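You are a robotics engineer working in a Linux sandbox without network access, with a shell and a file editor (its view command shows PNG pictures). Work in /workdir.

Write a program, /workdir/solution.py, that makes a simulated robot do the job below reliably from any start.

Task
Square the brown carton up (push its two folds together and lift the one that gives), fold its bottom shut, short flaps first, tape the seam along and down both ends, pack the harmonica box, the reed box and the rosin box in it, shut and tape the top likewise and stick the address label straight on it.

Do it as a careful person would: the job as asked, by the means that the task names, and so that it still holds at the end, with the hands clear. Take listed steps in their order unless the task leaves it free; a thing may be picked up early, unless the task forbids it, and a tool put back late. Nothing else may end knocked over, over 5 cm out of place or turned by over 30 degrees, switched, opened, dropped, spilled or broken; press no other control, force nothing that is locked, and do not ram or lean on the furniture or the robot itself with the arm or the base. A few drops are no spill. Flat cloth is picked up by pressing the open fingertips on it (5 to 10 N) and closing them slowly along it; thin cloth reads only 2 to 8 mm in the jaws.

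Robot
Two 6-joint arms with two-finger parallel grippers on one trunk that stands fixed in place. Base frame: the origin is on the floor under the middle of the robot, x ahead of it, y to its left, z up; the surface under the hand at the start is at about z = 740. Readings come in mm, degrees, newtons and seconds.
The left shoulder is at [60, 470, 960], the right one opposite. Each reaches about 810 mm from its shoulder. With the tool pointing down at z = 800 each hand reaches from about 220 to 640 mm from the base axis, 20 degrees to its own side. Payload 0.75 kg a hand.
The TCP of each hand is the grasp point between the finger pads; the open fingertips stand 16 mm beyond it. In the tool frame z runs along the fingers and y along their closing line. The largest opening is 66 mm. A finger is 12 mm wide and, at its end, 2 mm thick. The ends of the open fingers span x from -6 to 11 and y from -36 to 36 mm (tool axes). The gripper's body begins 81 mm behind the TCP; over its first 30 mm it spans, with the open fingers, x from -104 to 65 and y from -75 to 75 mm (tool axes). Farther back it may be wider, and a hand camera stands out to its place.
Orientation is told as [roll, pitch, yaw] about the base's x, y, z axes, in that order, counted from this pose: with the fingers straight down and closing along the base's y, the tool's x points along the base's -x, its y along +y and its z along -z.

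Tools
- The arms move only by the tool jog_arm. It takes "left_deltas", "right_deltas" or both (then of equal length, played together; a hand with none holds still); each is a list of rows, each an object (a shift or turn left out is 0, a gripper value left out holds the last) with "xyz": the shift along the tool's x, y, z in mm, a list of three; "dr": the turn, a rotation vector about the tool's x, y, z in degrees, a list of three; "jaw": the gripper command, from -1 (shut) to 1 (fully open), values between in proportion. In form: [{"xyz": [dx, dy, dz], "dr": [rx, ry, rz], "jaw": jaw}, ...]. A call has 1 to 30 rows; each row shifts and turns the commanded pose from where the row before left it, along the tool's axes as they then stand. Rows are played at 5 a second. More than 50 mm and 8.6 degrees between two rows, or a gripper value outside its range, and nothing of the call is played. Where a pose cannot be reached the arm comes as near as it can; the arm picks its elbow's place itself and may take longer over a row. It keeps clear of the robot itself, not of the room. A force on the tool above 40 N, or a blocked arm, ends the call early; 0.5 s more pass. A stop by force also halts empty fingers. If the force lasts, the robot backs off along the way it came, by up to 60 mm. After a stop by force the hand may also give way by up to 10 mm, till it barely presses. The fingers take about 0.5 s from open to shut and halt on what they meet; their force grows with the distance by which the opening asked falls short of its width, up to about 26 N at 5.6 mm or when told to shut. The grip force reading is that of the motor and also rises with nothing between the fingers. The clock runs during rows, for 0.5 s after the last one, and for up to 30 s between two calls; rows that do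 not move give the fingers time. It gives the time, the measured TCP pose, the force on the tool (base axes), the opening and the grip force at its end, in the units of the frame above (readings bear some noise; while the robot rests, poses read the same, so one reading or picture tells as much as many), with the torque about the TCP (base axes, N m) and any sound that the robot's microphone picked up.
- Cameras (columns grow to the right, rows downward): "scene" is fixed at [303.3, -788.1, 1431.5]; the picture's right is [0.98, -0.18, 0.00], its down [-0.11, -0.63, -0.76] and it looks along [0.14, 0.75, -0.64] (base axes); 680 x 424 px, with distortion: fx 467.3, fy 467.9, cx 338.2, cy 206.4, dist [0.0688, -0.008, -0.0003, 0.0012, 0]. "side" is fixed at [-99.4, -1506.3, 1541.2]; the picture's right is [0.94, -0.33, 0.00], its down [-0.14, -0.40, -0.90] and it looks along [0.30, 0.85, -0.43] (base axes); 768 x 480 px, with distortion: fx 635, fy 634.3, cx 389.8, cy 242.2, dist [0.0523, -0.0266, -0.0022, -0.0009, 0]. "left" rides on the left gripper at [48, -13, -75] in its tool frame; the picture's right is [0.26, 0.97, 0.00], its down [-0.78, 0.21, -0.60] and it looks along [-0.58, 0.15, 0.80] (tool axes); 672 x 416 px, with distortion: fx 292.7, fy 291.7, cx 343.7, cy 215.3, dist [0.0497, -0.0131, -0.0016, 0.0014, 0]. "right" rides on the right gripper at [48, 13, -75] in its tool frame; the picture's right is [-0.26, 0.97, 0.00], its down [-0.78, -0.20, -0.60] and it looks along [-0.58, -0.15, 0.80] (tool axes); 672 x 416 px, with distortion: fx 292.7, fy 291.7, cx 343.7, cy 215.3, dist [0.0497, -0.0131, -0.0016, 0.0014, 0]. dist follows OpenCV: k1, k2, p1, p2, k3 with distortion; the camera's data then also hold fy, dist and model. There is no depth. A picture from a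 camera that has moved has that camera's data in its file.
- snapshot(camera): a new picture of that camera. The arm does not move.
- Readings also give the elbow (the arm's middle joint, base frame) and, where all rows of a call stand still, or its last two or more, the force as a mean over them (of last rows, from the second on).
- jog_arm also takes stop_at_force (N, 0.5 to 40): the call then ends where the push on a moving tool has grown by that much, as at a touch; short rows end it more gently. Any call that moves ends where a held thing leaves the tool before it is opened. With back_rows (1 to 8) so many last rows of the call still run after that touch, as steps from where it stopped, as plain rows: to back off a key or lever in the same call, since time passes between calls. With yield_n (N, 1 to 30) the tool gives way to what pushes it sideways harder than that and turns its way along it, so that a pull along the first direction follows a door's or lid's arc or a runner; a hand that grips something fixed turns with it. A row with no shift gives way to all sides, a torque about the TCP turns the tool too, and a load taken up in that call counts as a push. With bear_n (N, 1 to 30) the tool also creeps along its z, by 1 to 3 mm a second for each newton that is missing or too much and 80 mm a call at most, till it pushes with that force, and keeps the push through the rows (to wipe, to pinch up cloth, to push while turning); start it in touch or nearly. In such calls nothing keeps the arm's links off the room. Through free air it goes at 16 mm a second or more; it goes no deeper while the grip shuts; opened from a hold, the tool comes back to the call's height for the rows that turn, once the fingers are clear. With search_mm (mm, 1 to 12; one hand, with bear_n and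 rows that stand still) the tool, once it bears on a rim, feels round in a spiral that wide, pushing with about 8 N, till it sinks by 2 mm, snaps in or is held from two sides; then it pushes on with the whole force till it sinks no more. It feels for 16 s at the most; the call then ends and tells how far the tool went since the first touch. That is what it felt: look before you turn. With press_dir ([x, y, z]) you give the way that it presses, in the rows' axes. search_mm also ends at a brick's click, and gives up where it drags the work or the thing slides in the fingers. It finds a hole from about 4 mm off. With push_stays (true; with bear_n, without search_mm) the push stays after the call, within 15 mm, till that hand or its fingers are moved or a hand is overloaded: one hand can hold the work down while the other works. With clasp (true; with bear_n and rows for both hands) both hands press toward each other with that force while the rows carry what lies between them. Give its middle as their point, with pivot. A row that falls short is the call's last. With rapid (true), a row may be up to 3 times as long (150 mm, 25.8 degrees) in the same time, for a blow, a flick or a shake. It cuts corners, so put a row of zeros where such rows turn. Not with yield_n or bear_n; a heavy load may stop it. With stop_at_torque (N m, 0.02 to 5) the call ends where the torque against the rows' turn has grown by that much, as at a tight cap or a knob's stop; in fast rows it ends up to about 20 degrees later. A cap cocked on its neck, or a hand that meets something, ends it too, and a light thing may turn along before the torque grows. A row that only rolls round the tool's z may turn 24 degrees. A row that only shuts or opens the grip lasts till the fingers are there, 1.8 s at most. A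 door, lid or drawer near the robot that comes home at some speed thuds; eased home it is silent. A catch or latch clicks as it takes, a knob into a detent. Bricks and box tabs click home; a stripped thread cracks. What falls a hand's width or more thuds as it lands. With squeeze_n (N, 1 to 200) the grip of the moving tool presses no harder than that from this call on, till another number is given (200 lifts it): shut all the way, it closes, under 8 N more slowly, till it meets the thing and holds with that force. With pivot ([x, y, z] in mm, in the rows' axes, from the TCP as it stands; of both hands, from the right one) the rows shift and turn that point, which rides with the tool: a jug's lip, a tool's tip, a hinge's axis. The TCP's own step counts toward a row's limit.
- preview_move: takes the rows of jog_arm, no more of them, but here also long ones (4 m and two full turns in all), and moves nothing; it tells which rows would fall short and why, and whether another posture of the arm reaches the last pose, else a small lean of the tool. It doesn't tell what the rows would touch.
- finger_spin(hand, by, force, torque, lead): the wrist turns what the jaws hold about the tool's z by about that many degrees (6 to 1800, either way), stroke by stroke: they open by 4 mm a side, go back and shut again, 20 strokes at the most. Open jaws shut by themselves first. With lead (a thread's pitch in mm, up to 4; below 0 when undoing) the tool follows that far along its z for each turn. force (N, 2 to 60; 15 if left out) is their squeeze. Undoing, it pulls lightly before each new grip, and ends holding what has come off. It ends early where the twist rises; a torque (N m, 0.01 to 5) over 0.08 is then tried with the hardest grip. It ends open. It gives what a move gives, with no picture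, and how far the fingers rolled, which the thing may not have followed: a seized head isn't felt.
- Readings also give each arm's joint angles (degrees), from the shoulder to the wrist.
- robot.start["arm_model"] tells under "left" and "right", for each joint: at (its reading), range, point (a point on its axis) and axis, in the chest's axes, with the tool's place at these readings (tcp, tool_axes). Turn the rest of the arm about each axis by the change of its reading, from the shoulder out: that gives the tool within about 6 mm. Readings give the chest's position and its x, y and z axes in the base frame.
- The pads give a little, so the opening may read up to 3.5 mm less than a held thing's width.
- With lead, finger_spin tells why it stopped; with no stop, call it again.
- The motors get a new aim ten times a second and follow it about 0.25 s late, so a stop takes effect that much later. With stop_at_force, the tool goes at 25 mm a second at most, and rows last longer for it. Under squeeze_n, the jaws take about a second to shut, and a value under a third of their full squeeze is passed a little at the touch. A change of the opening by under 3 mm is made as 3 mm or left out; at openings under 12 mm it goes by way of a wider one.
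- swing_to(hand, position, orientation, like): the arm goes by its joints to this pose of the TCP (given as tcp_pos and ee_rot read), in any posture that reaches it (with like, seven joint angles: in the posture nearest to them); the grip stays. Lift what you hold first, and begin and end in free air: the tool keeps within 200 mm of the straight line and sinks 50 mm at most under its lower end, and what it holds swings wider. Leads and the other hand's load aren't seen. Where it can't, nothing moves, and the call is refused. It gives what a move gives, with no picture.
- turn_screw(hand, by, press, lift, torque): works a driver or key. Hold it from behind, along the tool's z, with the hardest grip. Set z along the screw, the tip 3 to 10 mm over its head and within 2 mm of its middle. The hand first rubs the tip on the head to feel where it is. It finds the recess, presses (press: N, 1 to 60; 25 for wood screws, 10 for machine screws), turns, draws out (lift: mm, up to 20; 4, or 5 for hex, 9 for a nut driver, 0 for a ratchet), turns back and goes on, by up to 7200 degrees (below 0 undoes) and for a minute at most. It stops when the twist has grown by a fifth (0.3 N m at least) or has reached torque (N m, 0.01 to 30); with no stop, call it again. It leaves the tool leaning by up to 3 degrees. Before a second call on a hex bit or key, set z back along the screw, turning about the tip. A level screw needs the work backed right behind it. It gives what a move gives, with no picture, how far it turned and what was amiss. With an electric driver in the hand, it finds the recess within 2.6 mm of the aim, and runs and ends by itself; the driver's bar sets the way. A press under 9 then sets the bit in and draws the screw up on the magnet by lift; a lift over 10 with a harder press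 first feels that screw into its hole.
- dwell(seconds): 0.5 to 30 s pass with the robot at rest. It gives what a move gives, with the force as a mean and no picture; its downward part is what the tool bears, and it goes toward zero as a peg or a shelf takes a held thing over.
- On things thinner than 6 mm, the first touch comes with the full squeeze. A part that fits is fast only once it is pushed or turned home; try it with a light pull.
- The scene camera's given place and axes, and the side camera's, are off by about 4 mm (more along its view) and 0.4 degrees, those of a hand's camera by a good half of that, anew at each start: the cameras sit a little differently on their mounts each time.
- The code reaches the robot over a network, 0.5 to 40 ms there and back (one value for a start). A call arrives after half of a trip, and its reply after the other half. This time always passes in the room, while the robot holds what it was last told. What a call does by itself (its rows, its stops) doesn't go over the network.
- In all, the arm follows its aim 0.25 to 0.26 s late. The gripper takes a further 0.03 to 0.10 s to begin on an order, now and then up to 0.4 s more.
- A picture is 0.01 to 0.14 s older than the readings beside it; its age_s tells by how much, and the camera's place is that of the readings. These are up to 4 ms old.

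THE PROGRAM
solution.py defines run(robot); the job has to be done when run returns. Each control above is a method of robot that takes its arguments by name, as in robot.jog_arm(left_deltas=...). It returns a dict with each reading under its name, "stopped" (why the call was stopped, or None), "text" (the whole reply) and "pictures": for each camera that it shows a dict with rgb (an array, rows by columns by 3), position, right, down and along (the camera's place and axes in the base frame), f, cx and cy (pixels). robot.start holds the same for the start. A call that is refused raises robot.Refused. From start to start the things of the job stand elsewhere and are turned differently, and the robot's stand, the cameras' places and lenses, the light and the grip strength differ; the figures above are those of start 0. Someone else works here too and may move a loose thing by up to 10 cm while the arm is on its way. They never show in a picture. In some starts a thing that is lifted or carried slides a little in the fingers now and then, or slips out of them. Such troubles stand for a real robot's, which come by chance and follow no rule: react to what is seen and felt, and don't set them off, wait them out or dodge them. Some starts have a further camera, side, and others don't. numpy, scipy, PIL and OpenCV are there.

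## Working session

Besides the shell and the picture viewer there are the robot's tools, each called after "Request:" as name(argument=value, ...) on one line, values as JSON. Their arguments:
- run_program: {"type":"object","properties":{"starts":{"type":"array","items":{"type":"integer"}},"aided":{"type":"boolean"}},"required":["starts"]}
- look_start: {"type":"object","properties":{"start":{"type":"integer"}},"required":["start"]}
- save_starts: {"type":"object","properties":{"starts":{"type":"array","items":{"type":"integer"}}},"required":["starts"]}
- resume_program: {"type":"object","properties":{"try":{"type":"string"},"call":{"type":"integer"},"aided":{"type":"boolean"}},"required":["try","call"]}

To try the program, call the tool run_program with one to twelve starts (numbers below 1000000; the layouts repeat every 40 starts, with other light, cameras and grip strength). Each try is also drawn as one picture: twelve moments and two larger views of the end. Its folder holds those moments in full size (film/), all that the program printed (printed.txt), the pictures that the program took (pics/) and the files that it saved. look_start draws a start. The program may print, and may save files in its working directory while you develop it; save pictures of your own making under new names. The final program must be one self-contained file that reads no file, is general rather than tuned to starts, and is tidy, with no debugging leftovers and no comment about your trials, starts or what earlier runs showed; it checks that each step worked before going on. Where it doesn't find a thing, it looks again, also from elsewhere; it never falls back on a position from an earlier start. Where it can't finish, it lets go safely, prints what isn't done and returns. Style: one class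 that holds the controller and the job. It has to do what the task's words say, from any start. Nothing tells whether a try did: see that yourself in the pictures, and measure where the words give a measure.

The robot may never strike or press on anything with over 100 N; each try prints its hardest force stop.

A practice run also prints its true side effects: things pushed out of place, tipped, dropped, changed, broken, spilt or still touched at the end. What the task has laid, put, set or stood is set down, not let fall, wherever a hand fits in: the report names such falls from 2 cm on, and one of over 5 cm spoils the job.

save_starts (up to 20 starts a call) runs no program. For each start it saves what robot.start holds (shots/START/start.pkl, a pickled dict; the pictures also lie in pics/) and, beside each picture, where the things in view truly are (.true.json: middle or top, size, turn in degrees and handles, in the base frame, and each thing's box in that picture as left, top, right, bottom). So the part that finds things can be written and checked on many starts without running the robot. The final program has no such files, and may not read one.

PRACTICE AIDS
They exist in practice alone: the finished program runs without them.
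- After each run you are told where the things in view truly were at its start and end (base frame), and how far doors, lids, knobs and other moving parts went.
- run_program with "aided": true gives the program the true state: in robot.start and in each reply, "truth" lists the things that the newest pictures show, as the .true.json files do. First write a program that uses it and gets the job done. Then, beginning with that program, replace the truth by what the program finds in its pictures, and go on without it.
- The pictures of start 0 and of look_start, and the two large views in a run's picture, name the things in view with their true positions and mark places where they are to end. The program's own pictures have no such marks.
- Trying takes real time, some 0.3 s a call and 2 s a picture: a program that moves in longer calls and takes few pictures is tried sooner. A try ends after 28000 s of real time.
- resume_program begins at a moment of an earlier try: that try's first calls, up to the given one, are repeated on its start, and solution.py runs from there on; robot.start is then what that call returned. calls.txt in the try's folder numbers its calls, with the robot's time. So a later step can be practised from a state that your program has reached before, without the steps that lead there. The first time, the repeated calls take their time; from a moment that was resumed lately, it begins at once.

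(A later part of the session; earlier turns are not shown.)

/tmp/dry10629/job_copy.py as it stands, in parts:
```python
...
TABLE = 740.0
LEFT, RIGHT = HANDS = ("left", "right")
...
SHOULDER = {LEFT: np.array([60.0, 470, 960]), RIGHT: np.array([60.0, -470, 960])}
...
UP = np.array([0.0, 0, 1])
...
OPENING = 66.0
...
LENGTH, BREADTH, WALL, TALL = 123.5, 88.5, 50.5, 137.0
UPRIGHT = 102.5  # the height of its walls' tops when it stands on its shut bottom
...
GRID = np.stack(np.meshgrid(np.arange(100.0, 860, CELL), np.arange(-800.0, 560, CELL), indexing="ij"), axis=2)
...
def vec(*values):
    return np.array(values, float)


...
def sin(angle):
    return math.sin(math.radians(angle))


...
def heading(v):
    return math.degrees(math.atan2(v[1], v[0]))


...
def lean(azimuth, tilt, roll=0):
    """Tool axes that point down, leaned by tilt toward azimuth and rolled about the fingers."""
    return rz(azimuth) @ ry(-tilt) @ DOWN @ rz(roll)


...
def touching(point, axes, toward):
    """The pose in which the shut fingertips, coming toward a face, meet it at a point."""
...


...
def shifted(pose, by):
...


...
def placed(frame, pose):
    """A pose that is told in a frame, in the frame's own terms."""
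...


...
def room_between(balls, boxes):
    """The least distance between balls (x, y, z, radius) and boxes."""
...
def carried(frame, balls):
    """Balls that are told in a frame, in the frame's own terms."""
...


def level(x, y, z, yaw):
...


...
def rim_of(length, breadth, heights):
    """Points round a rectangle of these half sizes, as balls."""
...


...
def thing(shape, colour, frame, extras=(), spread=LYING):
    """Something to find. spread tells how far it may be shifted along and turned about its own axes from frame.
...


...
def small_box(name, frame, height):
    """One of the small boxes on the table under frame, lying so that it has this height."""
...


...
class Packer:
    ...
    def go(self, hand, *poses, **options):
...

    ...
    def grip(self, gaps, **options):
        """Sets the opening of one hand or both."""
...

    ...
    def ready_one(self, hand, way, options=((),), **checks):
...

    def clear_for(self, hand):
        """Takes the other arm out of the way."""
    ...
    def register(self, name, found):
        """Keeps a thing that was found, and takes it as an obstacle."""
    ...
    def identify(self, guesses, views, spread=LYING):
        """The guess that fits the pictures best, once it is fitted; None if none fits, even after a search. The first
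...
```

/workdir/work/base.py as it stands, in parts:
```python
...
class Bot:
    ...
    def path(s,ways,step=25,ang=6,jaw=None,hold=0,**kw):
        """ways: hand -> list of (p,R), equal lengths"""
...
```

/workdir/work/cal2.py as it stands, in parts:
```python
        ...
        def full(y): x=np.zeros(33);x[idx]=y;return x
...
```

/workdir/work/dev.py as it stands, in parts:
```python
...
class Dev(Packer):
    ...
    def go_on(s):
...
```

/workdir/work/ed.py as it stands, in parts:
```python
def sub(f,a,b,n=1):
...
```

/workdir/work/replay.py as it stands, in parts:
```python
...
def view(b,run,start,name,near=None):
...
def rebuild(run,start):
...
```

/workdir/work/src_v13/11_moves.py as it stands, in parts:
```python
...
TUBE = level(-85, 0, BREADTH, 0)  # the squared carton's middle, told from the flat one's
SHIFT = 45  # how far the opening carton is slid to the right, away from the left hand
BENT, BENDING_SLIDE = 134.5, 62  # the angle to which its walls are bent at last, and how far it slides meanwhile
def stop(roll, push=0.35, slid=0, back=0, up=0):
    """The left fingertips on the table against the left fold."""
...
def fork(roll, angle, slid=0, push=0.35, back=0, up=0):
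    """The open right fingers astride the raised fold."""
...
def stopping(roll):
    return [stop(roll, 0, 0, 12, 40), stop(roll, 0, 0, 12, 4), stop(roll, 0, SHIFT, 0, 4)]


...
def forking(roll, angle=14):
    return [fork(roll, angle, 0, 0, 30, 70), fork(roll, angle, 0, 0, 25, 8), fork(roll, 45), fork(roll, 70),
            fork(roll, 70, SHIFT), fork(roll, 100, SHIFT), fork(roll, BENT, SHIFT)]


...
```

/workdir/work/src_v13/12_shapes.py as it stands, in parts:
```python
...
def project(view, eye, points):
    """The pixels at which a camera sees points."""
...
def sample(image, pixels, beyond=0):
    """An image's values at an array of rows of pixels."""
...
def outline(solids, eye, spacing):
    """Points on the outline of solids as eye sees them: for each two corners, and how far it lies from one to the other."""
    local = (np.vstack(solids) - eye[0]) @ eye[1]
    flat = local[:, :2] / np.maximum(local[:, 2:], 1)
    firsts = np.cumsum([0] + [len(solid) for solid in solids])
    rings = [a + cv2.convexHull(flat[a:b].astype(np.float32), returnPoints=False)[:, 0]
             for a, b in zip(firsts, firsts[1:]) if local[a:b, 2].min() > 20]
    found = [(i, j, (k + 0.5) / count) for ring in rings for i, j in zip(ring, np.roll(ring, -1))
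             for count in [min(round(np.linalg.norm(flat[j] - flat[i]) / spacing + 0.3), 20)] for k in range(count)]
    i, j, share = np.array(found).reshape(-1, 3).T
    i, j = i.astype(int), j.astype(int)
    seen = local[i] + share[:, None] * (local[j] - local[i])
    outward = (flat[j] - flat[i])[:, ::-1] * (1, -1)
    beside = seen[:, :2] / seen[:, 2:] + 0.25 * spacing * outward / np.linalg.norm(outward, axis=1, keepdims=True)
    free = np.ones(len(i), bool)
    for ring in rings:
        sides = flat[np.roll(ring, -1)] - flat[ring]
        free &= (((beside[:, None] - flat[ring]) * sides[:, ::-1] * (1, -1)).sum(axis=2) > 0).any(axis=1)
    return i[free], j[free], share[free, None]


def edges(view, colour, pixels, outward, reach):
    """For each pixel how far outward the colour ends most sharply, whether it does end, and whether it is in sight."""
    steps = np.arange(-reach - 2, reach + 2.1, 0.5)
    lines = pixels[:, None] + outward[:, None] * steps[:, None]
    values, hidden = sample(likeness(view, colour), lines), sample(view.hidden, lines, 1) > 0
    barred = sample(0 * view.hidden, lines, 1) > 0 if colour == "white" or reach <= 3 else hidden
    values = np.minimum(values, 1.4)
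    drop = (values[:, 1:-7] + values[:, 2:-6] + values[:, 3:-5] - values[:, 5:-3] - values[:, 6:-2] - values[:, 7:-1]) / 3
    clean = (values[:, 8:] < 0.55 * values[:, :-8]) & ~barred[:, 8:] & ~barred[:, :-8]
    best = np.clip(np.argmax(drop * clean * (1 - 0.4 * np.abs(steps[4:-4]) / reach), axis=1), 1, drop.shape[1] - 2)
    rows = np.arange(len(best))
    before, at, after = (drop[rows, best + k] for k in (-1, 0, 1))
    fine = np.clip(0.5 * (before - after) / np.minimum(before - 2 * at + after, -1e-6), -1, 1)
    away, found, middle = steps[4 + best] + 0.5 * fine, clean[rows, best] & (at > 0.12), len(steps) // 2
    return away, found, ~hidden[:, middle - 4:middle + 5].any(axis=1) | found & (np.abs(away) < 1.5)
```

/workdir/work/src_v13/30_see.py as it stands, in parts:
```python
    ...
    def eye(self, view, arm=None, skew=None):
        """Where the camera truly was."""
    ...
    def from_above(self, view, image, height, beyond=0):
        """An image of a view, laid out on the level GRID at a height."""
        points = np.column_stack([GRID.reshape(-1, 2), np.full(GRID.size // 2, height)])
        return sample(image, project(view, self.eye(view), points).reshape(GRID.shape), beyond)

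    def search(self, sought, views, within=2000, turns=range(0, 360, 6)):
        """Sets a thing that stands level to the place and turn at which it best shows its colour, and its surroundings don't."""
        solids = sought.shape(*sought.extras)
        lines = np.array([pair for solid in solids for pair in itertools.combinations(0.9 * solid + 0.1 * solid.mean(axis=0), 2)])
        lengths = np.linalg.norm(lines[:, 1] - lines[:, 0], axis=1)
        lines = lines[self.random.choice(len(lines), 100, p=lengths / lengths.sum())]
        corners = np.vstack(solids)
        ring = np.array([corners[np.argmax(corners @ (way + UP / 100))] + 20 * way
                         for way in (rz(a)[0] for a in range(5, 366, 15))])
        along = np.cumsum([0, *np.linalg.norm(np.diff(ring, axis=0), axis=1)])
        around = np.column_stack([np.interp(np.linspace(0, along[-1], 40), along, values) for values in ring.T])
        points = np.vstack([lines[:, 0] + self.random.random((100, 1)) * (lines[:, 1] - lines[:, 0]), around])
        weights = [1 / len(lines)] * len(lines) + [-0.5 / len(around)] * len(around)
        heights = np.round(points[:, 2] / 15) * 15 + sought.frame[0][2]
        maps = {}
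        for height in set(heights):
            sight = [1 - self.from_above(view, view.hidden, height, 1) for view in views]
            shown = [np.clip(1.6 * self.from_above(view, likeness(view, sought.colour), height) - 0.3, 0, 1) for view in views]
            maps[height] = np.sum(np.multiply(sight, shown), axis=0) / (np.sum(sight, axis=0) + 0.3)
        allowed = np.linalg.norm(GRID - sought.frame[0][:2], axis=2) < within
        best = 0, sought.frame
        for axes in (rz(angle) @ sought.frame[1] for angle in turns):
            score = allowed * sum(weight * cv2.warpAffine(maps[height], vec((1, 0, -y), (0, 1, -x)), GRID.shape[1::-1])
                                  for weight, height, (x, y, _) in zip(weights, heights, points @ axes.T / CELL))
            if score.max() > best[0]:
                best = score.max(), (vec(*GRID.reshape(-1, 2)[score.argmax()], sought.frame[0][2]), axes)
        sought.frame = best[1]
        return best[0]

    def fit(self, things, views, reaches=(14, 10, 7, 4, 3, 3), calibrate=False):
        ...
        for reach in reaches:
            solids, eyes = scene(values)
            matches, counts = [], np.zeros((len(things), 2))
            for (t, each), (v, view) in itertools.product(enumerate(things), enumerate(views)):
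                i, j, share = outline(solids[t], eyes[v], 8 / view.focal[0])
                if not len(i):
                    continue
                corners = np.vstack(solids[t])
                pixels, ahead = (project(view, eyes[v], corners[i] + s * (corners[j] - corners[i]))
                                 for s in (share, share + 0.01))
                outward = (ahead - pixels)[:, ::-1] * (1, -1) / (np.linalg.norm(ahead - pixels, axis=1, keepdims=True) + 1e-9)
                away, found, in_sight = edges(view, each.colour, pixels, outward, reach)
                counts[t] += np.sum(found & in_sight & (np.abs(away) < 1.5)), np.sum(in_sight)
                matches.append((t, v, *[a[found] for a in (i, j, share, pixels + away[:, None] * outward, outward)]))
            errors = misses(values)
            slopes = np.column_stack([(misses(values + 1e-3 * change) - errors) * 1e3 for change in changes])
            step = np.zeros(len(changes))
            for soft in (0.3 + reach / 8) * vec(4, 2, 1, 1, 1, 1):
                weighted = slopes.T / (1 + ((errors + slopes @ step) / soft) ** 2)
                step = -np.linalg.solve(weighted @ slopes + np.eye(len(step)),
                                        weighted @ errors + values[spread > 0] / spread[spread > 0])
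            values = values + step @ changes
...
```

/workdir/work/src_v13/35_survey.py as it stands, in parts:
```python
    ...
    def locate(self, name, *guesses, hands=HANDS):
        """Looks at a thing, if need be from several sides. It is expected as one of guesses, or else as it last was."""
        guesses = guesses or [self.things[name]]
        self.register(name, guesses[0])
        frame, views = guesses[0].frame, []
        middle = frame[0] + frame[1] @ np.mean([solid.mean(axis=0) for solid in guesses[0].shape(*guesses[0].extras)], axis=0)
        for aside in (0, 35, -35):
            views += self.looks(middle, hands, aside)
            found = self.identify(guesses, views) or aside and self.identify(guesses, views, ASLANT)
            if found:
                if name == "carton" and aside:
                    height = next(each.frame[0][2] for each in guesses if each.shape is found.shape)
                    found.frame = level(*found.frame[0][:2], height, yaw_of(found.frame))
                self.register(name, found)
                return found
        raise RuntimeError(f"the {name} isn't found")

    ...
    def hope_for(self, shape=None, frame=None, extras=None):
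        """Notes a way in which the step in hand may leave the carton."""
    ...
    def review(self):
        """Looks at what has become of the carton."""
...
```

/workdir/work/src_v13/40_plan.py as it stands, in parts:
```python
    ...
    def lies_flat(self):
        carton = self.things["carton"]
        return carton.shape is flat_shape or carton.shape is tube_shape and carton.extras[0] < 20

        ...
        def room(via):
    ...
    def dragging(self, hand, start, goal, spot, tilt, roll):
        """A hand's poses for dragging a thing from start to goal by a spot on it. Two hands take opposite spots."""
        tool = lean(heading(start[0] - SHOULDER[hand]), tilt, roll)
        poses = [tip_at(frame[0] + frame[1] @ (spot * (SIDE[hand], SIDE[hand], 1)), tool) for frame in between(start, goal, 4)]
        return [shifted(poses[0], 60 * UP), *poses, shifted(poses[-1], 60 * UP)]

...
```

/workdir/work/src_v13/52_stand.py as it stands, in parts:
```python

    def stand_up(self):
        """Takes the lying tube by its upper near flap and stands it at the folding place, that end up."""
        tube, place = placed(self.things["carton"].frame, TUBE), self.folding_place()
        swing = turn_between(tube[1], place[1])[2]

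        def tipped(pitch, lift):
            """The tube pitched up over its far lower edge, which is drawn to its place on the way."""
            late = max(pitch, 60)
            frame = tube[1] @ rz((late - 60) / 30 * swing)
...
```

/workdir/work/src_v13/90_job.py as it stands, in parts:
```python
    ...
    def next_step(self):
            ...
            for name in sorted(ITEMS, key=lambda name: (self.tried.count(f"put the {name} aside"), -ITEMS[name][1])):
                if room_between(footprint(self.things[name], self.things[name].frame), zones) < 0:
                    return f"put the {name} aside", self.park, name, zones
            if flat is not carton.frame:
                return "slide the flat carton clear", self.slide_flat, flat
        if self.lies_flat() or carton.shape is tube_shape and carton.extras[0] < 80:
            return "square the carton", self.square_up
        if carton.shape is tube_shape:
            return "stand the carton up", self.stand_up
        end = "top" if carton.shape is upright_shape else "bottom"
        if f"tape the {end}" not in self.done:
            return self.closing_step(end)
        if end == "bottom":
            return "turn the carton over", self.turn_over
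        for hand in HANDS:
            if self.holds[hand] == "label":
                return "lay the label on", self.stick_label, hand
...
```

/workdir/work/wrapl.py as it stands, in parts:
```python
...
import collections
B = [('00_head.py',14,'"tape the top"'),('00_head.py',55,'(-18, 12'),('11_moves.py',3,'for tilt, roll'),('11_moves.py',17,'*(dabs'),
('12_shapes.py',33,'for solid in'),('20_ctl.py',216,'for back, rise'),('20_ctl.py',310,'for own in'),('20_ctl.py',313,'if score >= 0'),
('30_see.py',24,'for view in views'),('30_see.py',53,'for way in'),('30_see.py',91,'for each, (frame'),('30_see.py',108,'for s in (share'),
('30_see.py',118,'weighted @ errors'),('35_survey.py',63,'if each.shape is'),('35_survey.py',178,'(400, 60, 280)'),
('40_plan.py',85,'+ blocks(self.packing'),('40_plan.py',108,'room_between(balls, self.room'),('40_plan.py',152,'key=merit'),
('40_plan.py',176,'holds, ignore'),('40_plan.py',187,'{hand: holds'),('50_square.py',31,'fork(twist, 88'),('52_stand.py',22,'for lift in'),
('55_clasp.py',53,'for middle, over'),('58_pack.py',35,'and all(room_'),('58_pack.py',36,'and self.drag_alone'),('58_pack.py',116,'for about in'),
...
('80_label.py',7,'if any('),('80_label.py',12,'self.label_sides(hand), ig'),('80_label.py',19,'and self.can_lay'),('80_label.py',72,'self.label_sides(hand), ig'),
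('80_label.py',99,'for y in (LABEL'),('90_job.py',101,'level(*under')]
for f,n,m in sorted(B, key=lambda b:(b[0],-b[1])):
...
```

```bash
cd /workdir/work && python3 - <<'E'
from ed import *
sub('12_shapes.py','''def edges(view, colour''','''def screened(points, eye, boxes):
    """Which of points have one of boxes between them and eye."""
    behind = np.zeros(len(points), bool)
    for middle, axes, half in boxes:
        start, rays = (eye[0] - middle) @ axes, (points - eye[0]) @ axes + 1e-9
        entries, exits = np.sort([(side * half - start) / rays for side in (1, -1)], axis=0)
        behind |= np.maximum(entries.max(axis=1), 0) < np.minimum(exits.min(axis=1), 0.97)
    return behind


def plane(height):
    """The points of GRID at a height."""
    return np.column_stack([GRID.reshape(-1, 2), np.full(GRID.size // 2, height)])


def edges(view, colour''')
sub('30_see.py','''        points = np.column_stack([GRID.reshape(-1, 2), np.full(GRID.size // 2, height)])
        return sample(image, project(view, self.eye(view), points).reshape(GRID.shape), beyond)
''','''        return sample(image, project(view, self.eye(view), plane(height)).reshape(GRID.shape), beyond)

    def screens(self, sought):
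        """What may hide a thing besides the arms: the carton."""
        return self.room.get("carton", ()) if sought.colour != "brown" else ()
''')
sub('30_see.py','''            sight = [1 - self.from_above(view, view.hidden, height, 1) for view in views]
''','''            sight = [~screened(plane(height), self.eye(view), self.screens(sought)).reshape(GRID.shape[:2])
                     * (1 - self.from_above(view, view.hidden, height, 1)) for view in views]
''')
sub('30_see.py','''                pixels, ahead = (project(view, eyes[v], corners[i] + s * (corners[j] - corners[i]))
                                 for s in (share, share + 0.01))
''','''                points, onward = (corners[i] + s * (corners[j] - corners[i]) for s in (share, share + 0.01))
                pixels, ahead = project(view, eyes[v], points), project(view, eyes[v], onward)
''')
sub('30_see.py','''                counts[t] += np.sum(found & in_sight & (np.abs(away) < 1.5)), np.sum(in_sight)
''','''                agrees = found & (np.abs(away) < 1.5)
                counts[t] += np.sum(agrees), np.sum(agrees | in_sight & ~screened(points, eyes[v], self.screens(each)))
''')
sub('12_shapes.py',""".any(axis=1) | found & (np.abs(away) < 1.5)""",""".any(axis=1)""")
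sub('35_survey.py','for aside in (0, 35, -35):','for aside in (0, *self.random.uniform((25, -45), (45, -25))):')
sub('11_moves.py','''stop(roll, 0, SHIFT, 0, 4)]''','''stop(roll, 0, SHIFT, 0, 4), stop(roll, 0, SHIFT, 90, 70)]''')
sub('11_moves.py','''fork(roll, 100, SHIFT), fork(roll, BENT, SHIFT)]''','''fork(roll, 100, SHIFT), fork(roll, BENT, SHIFT + BENDING_SLIDE)]''')
sub('40_plan.py','carton.extras[0] < 20','carton.extras[0] < 45')
sub('40_plan.py','''        tool = lean(heading(start[0] - SHOULDER[hand]), tilt, roll)
''','''        tool, carton = lean(heading(start[0] - SHOULDER[hand]), tilt, roll), self.things["carton"]
        rise = (60 + 150 * sin(carton.extras[0]) if carton.shape is tube_shape else 60) * UP
''')
sub('40_plan.py','''[shifted(poses[0], 60 * UP), *poses, shifted(poses[-1], 60 * UP)]''','''[shifted(poses[0], rise), *poses, shifted(poses[-1], rise)]''')
sub('52_stand.py','''    def stand_up(self):''','''    def push_tube(self, by=40):
        """Pushes the lying tube toward the left hand, with the open right fingers low on its right wall."""
        carton = self.things["carton"]
        goal = placed(carton.frame, level(-by, 0, 0, 0))
        if room_between(carried(placed(goal, TUBE), rim_of(LENGTH, TALL, (-50,))), self.room["label"]) < 10:
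            raise RuntimeError("the feeder is in the carton's way")

        def way(tilt, roll):
            return [placed(carton.frame, touching(vec(38.5 + x, 0, z), lean(180, tilt, roll), vec(-1, 0, 0)))
                    for x, z in ((40, 60), (15, 18), (-by, 18), (30 - by, 50))]

        self.clear_for(RIGHT)
        self.grip({RIGHT: OPENING})
        poses, _ = self.ready_one(RIGHT, way, itertools.product((40, 50), (0, 180)), ignore=("carton",))
        self.hope_for(frame=goal)
        self.go(RIGHT, *poses[1:], step=6)
        self.review()

    def stand_up(self):''')
sub('90_job.py','''            return "stand the carton up", self.stand_up''','''            return ("push the carton within reach", self.push_tube) if self.cramped else ("stand the carton up", self.stand_up)''')
E
grep -n "edges(" src/*.py dev.py; python3 strip.py; cat dev.py | sed -n 1,200p; cat stub.py
```

```text
src/12_shapes.py:162:def edges(view, colour, pixels, outward, reach):
src/30_see.py:118:                away, found, in_sight = edges(view, each.colour, pixels, outward, reach)
2278 lines, over 130: 0 max 130
import sys,os,pickle,time,traceback,glob
sys.path.insert(0,'/workdir/work')
os.system('cat %s/*.py > job_copy.py'%os.environ.get('SRC','/workdir/work/src')); sys.path.insert(0,os.getcwd())
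from job_copy import *
import job_copy
np.set_printoptions(suppress=True,linewidth=200,precision=1)
LOG=open('log.txt','w')
def log(*a): print(*a,file=LOG,flush=True)
def fr(p): return '(%.0f,%.0f,%.0f)'%(*p[0][:2],yaw_of(p)) if p else 'NONE'
TN={'gun':'blue tape gun','label':'address label','carton':'brown carton','label on top':'address label'}
def true_frame(T,name,like):
    """true frame and extras of a thing, given the truth and the thing as believed"""
    t=T.get(TN.get(name,name))
    if not t: return None
    c=vec(*t['centre']); near=lambda yaw,per:yaw_of(like.frame)+wrap(yaw-yaw_of(like.frame),per); z=like.frame[0][2]
    if name=='gun': return level(*c[:2],z,t['yaw']),()
    if name.startswith('label'): return level(*c[:2],z,near(t['yaw']+90,180)),()
    if name in ITEMS: return level(*c[:2],z,near(t['yaw'],180)),like.extras
    now=lambda k:T.get(k,{}).get('now',np.nan)
    if like.shape is flat_shape: return level(*(c+rz(t['yaw'])@vec(85,0,0))[:2],z,t['yaw']),()
    if like.shape is tube_shape: return level(*(c+rz(t['yaw'])@vec(85,0,0))[:2],z,t['yaw']),(np.nanmax([now('left wall'),now('right wall'),-1]),)
    yaw=near(t['yaw'],180); ax=rz(yaw); s=1 if (like.frame[0]-c)@ax[:,1]>0 else -1
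    end='top' if like.shape is upright_shape else 'bottom'
    ab=('front','back')[::s]; lw=T.get('left wall') or T.get('left %s flap'%end); rw=T.get('right wall') or T.get('right %s flap'%end)
    lr=('left','right')
    if lw and (vec(*lw['centre'])-c)@ax[:,0]>0 or rw and (vec(*rw['centre'])-c)@ax[:,0]<0: lr=lr[::-1]
    return level(*(c+s*86.7*ax[:,1])[:2],z,yaw),tuple(now('%s %s flap'%(k,end)) for k in (ab[0],lr[1],ab[1],lr[0]))+(90-np.nanmax([now('left wall'),now('right wall'),-1]),)*(len(like.extras)-4)
class Dev(Packer):
    fix=True   # replace bad perception by the truth
    stop_at=None; quiet=False
    def __init__(s,robot,state=None):
        s.n=0; s.truth={}; s.k=0; s.ncase=0
        if state:
            super().__init__(FakeRobot(1)); s.robot=robot
            if not state.startswith('/'):
                r,n=state.split('/'); state=glob.glob(f'/workdir/runs/{r}*/{n}.pkl')[0]
            s.__dict__.update(pickle.load(open(state,'rb'))); s.resumed=True
        else: super().__init__(robot); s.resumed=False
    def survey(s):
        if s.resumed: return
        t0=time.time(); super().survey(); log('SURVEY t=%.0f'%s.last['clock'],'edge',s.edge,s.end,'off',s.offset['left'],s.offset['right'],'real %.0f'%(time.time()-t0))
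        for n,t in s.things.items(): s.compare('survey',n,t)
    def compare(s,tag,name,t):
        tf=true_frame(s.truth,name,t)
        if not tf: log('   ',tag,name,fr(t.frame),t.extras,'a%.2f'%t.agreement,'no truth'); return False
        e=vec(*(t.frame[0]-tf[0][0])[:2],wrap(yaw_of(t.frame)-yaw_of(tf[0]))); ee=t.extras-vec(*tf[1]); tr=s.truth[TN.get(name,name)]
        bad=np.abs(e).max()>7 or len(ee) and np.nanmax(np.abs(np.append(ee,0)))>9
        log('   ',tag,name,t.shape.__name__[:6] if name=='carton' else '',fr(tf[0]),vec(*tf[1]) if name=='carton' else '','err',e,ee.round() if name=='carton' else '','a%.2f'%t.agreement,'tilt',tr['tilt'],'BAD' if bad else '')
        if bad and s.fix: t.frame=tf[0]; t.extras=np.where(np.isnan(vec(*tf[1])),t.extras,vec(*tf[1]))
        return bad
    def save(s,name):
        d={k:v for k,v in s.__dict__.items() if k not in('robot','debug')}; d['last']={k:v for k,v in s.last.items() if k not in('pictures','truth')}
        pickle.dump(d,open(name+'.pkl','wb'))
    def stage(s,name):
        s.k+=1; s.save('s%d'%s.k); log('== s%d #%d t=%.0f %s %s'%(s.k,s.n,s.last['clock'],time.strftime('%H:%M'),name))
        if s.stop_at and s.stop_at in name: raise SystemExit
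    def call(s,name,**k):
        s.n+=1; r=super().call(name,**k)
        if r.get('stopped'): log('  STOP #%d'%s.n,r['stopped'][:160])
        for ln in r.get('text','').splitlines():
            if 'heard' in ln.lower() and ('snap' in ln or 'rip' not in ln): log('  SOUND #%d'%s.n,ln[:200])
        if name=='snapshot': s.truth.update({t['name'].replace('brown carton ',''):t for t in r.get('truth',[])})
        return r
    def snap(s,camera):
        v=super().snap(camera); v.n=s.n; v.sum=int(v.rgb.sum()); return v
    def identify(s,guesses,views,*a,**k):
        s.ncase+=1
        case=dict(guesses=[{**vars(g),'shape':g.shape.__name__} for g in guesses],views=s.dump_views(views),cal=s.cal(),truth=s.truth,name=s.seeking)
        pickle.dump(case,open('case%03d.pkl'%s.ncase,'wb'))
        r=super().identify(guesses,views,*a,**k); tag='case%d/%d'%(s.ncase,len(views))
        if r is None:
            log('   ',tag,s.seeking,'NOT FOUND')
            if s.fix:
                g=guesses[0]; r=thing(g.shape,g.colour,g.frame,g.extras); s.compare('guess',s.seeking,r)
        else: s.compare(tag,s.seeking,r)
        return r
    def locate(s,name,*a,**k): s.seeking=name; s.truth={}; return super().locate(name,*a,**k)
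    def glance(s,name,*a,**k): s.seeking=name; s.truth={}; return super().glance(name,*a,**k)
    def in_hand(s,hand,spread):
        s.truth={}; s.ncase+=1; name=s.holds[hand]; snaps=[]; snap=s.snap
        s.snap=lambda c:(snaps.append(snap(c)),snaps[-1])[1]
        try: g=super().in_hand(hand,spread)
        finally:
            del s.snap; t=s.truth.get(TN[name],{}); nominal=placed(s.pose(hand),seen_from(s.grasp[hand],ORIGIN))
            pickle.dump(dict(guesses=[dict(shape=s.things[name].shape.__name__,colour=s.things[name].colour,frame=nominal,extras=())],views=s.dump_views(snaps),cal=s.cal(),truth=s.truth,name=name,pose=s.pose(hand),spread=spread),open('case%03d.pkl'%s.ncase,'wb'))
        f=placed(s.pose(hand),seen_from(g,ORIGIN)); d=seen_from(nominal,f)
        log('    case%d in_hand'%s.ncase,name,'shift',d[0],'turn',turn_between(np.eye(3),d[1]),'fit',f[0],'tilt %.1f'%np.degrees(np.arccos(f[1][2,2])),'pitch %.1f'%np.degrees(np.arcsin(-f[1][2,0])),'truth',{k:v for k,v in t.items() if k in('centre','yaw','tilt')})
        return g
    def dump_views(s,views): return [{k:v for k,v in vars(v).items() if k in('camera','told','distortion','focal','centre','read','n','sum')} for v in views]
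    def cal(s): return {k:getattr(s,k) for k in('offset','shift','skew','grey')}
    def note(s,*a): log('  ',*a)
    def say(s,tag='',hs=HANDS):
        log(tag,'#%d'%s.n,*['%s p%s e%s F%s g%.1f'%(h[0].upper(),s.pose(h)[0].round().astype(int),s.miss(h).round().astype(int),np.round(s.last[h+'_force']).astype(int),s.gap(h)) for h in hs])
    def show(s,tag='',cams=('scene',),hs=HANDS):
        s.truth={}
        for c in cams: s.call('snapshot',camera=c if c in s.skew else 'scene')
        s.say(tag,hs); T=s.truth; c=T.get('brown carton',{})
        log('     carton',c.get('centre'),c.get('yaw'),c.get('tilt'),' '.join('%s=%d'%(''.join(w[0] for w in k.split()),t['now']) for k,t in sorted(T.items()) if 'now' in t and t['now'] and k!='back wall'),
            *[(k[:5],t['centre'],t['yaw'],t['tilt']) for k,t in T.items() if k.endswith(s.holds[LEFT] or '#') or k.endswith(s.holds[RIGHT] or s.handled or '#')])
    def roller(s,top,grasp):
        p,R=s.pose(RIGHT); r=p+R@((ROLLER-grasp[0])@grasp[1]); log('     roller',(r-top[0])@top[1],'heard',len(s.heard),set(s.heard))
    def go_on(s):
        try: s.finish(); log('FINISHED t=%.0f'%s.last['clock'],'not done:',[j for j in JOB if j not in s.done])
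        except SystemExit: log('STOPPED')
        except Exception: log('FAILED',traceback.format_exc()[-900:])
        s.show('end',('scene','side'))
class FakeRobot:
    Refused=KeyError
    def __init__(s,i=1): s.start=pickle.load(open(f'/workdir/shots/{i}/start.pkl','rb'))
def why(b,hand,poses,ignore=('carton',),other=None,gap=None,absent=()):
    out=[]
    if not all(inverse(hand,p) for p in poses): return 'unreach %s'%[(i,round(np.linalg.norm(p[0]-HAND*p[1][:,2]-SHOULDER[hand]))) for i,p in enumerate(poses) if not inverse(hand,p)]
    for first in inverse(hand,poses[0]):
        f=b.chain({hand:poses[1:]},{hand:first},60,15)
        if not f: out.append('jump'); continue
        P=np.array(f[0][hand]); names=list(b.room)
        cl={n:min(b.clearance(hand,q,[m for m in names if m!=n],None,False,gap) for q in P) for n in names if n not in ignore}
        cl['self']=min(b.clearance(hand,q,names,None,False,gap) for q in P)-.01
        if other is not None: cl['other']=min(b.clearance(hand,q,names,other,False,gap) for q in P)
        n=min(cl,key=cl.get)
        out.append('q4 %d..%d q5 %d..%d q6 %d..%d q3>%d q2<%d %s %d first %d'%(P[:,3].min(),P[:,3].max(),P[:,4].min(),P[:,4].max(),P[:,5].min(),P[:,5].max(),P[:,2].min(),P[:,1].max(),n,cl[n],b.clearance(hand,first,absent,other,True,gap)))
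    return out
def _ready(s,way,options,common=((),),**k):
    try: return Packer.ready(s,way,options,common,**k)
    except RuntimeError:
        for hand in options:
            kk={'ignore':(),'other':s.other_arm(hand) if len(options)==1 else None,**k}
            for o in sorted([(*c,*o) for c in common for o in options[hand]],key=lambda o:-s.rate(hand,way(hand,*o),**kk)[0])[:3]: s.note('WHY',hand,o,why(s,hand,way(hand,*o),**kk))
        raise
Dev.ready=_ready
NOISE=int(os.environ.get('NOISE',0))
class Dry(Dev):
    def call(s,name,**k):
        for h in HANDS:
            rows=k.get(h+'_deltas') or [{}]
            if 'jaw' in rows[-1]: s.last[h+'_finger_gap']=(rows[-1]['jaw']+1)*33
            q=s.aimed[h]-s.offset[h]; p,R=forward(h,q); s.last[h+'_joint angles']=np.insert(q,2,0); s.last[h+'_tcp_pos']=p
            s.last[h+'_ee_rot']=Rotation.from_matrix(R@DOWN.T).as_euler('xyz',degrees=True)
        s.last['clock']+=k.get('seconds',.5)+.2*max(len(k.get(h+'_deltas',[])) for h in HANDS); s.n+=1
        s.heard+=['rip']*2
        return {'stopped':None}
    def swing(s,hand,target): s.aimed[hand]=target; return Packer.swing(s,hand,target)
    def note(s,*a):
        s.notes.append(' '.join(str(x) for x in a))
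        if a[0]=='TROUBLE' and not NOISE: raise Exception(a[1])
    def stage(s,name): s.notes.append('== '+name); s.at=name
    def show(s,*a,**k): pass
    def roller(s,*a): pass
    def snap(s,c): return SimpleNamespace(camera='scene',told=(vec(0,0,2000),DOWN),distortion=[0]*5,focal=vec(1,1),centre=vec(1,1),likeness={c:np.ones((4,4),np.float32) for c in HUES},balanced=np.ones((4,4,3),np.float32))
    def survey(s): pass
    def check_grip(s,*a): pass
    def check_hold(s,*a): pass
    def brownness(s,view,balls): return np.full(len(balls),.7 if len(s.notes)%1==0 and s.flip() else .4)
    def flip(s): s.fl=not getattr(s,'fl',False); return s.fl
    def in_hand(s,hand,spread):
        if NOISE and s.holds[hand]=='gun':
            g=s.grasp[hand]; return g[0],ry(-s.rng.uniform(0,10))@g[1]
        return s.grasp[hand]
    def locate(s,*a,**k):
        s.shake=NOISE; r=Dev.locate(s,*a,**k); s.shake=0; return r
    def is_packed(s,name):
        top=s.things['carton'].frame; s.clear_for(LEFT); s.look(LEFT, top[0] - 75 * UP, itertools.product((yaw_of(top), yaw_of(top) + 180), (0, 8), (350, 400))); s.room.pop(name,None); return True
    def touch_table(s,*a): pass
    def identify(s,guesses,views,*a,**k):
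        g=guesses[0]
        if getattr(s,'shake',0) and s.seeking=='carton':
            return moved(g,(g.frame[0]+vec(*s.rng.normal(0,5,2),0),rz(s.rng.normal(0,1.6))@g.frame[1]))
        return g
def resumed(robot,cls=Dev,runs='[01][0-9][0-9]_*'):
    """the Dev whose saved state matches this moment"""
    st=robot.start
    for f in sorted(glob.glob(f'/workdir/runs/{runs}/log.txt'))[::-1]:
        for k,t in re.findall(r'== (s\d+) #\d+ t=(\d+)',open(f).read()):
            if abs(float(t)-st['clock'])<40:
                p=os.path.dirname(f)+'/'+k+'.pkl'; l=pickle.load(open(p,'rb'))['last']
                if max(np.abs(vec(*l[h+'_joint angles'])-st[h+'_joint angles']).max() for h in HANDS)<.35 and max(abs(l[h+'_finger_gap']-st[h+'_finger_gap']) for h in HANDS)<1 and abs(l['clock']-st['clock'])<25:
                    log('resuming',p); b=cls(robot,p); b.fix=False; return b
    raise Exception('no state')
import sys; sys.path.insert(0,'/workdir/work')
from dev import *
def run(robot):
    Dev.fix=False; Dev(robot).go_on()
```

```bash
cd /workdir/work && cat > t209.py <<'E'
from replay import *
b=rebuild('083',209)
V=[view(b,'083',209,n) for n in ('429_left','431_right','432_scene','433_side')]
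g=b.identify([thing(upright_shape,'brown',level(330,-25,TABLE+UPRIGHT,-87),(0,0,0,0))],V); print(fr(g.frame),g.extras,g.agreement)
for reg in (0,1):
    b.room.pop('carton',None)
    if reg: b.register('carton',g)
    for names in (('438_left','439_scene','440_side'),('442_left','443_scene','444_side'),('447_left','448_scene','449_side'),('419_left','420_scene','421_side'),('423_left','424_scene','425_side')):
        V=[view(b,'083',209,n) for n in names]; t0=time.time()
        h=b.identify([small_box('harmonica box',level(305,345,0,90),hh) for hh in (30,40,115)],V)
        print(reg,names[0],h and (fr(h.frame),h.extras,round(h.agreement,2)),round(time.time()-t0,1))
E
python3 t209.py 2>&1 | cut -c1-200; (./dryall > dry_out.txt 2>&1 &)
```

```text
True
(327,-25,-87) [ 0.1 -3.1 -0.3  2.4] 0.5974842767295597
0 438_left None 5.9
0 442_left None 6.2
0 447_left None 6.1
0 419_left ('(289,337,90)', array([115.,  40.,  30.]), np.float64(0.65)) 0.1
0 423_left ('(332,364,90)', array([115.,  40.,  30.]), np.float64(0.57)) 3.1
1 438_left ('(332,367,90)', array([115.,  40.,  30.]), np.float64(0.85)) 0.1
1 442_left ('(334,366,90)', array([115.,  40.,  30.]), np.float64(0.8)) 0.1
1 447_left ('(328,362,90)', array([115.,  40.,  30.]), np.float64(0.85)) 0.1
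1 419_left ('(289,337,90)', array([115.,  40.,  30.]), np.float64(0.9)) 0.1
1 423_left ('(332,363,90)', array([115.,  40.,  30.]), np.float64(0.84)) 3.4
```

```bash
cd /workdir; sleep 560; cat work/dry_out.txt | cut -c1-250; cat > solution.py <<'E'
import sys; sys.path.insert(0,'/workdir/work')
from dev import *
class T(Dev):
    fix=False; stop_at='fold the short'; once=set()
    def follow_at(s,frame,step=8,**w):
        if step==10 and 'a' not in s.once:
            s.once.add('a'); raise RuntimeError('a pose is out of reach (injected)')
        return super().follow_at(frame,step,**w)
    def stand_up(s):
        if 'b' not in s.once:
            s.once.add('b'); raise RuntimeError('no reach (injected)')
        return super().stand_up()
def run(robot):
    T(robot).go_on()
E
```

```text
(no output)
```

```bash
cd /workdir && sleep 45; cat work/dry_out.txt | cut -c1-250; cat /tmp/d1.txt /tmp/d2.txt | grep -c OK; grep -h FAIL /tmp/d1.txt /tmp/d2.txt | cut -c1-200
```

```text
36
0 FAIL at slide the flat carton clear: there is no room or reach for the next move t=102 calls 61 cpu 10 min score 20
21 FAIL at put the harmonica box aside: no hand finds a way to move the harmonica box t=49 calls 34 cpu 73 min score 28
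```

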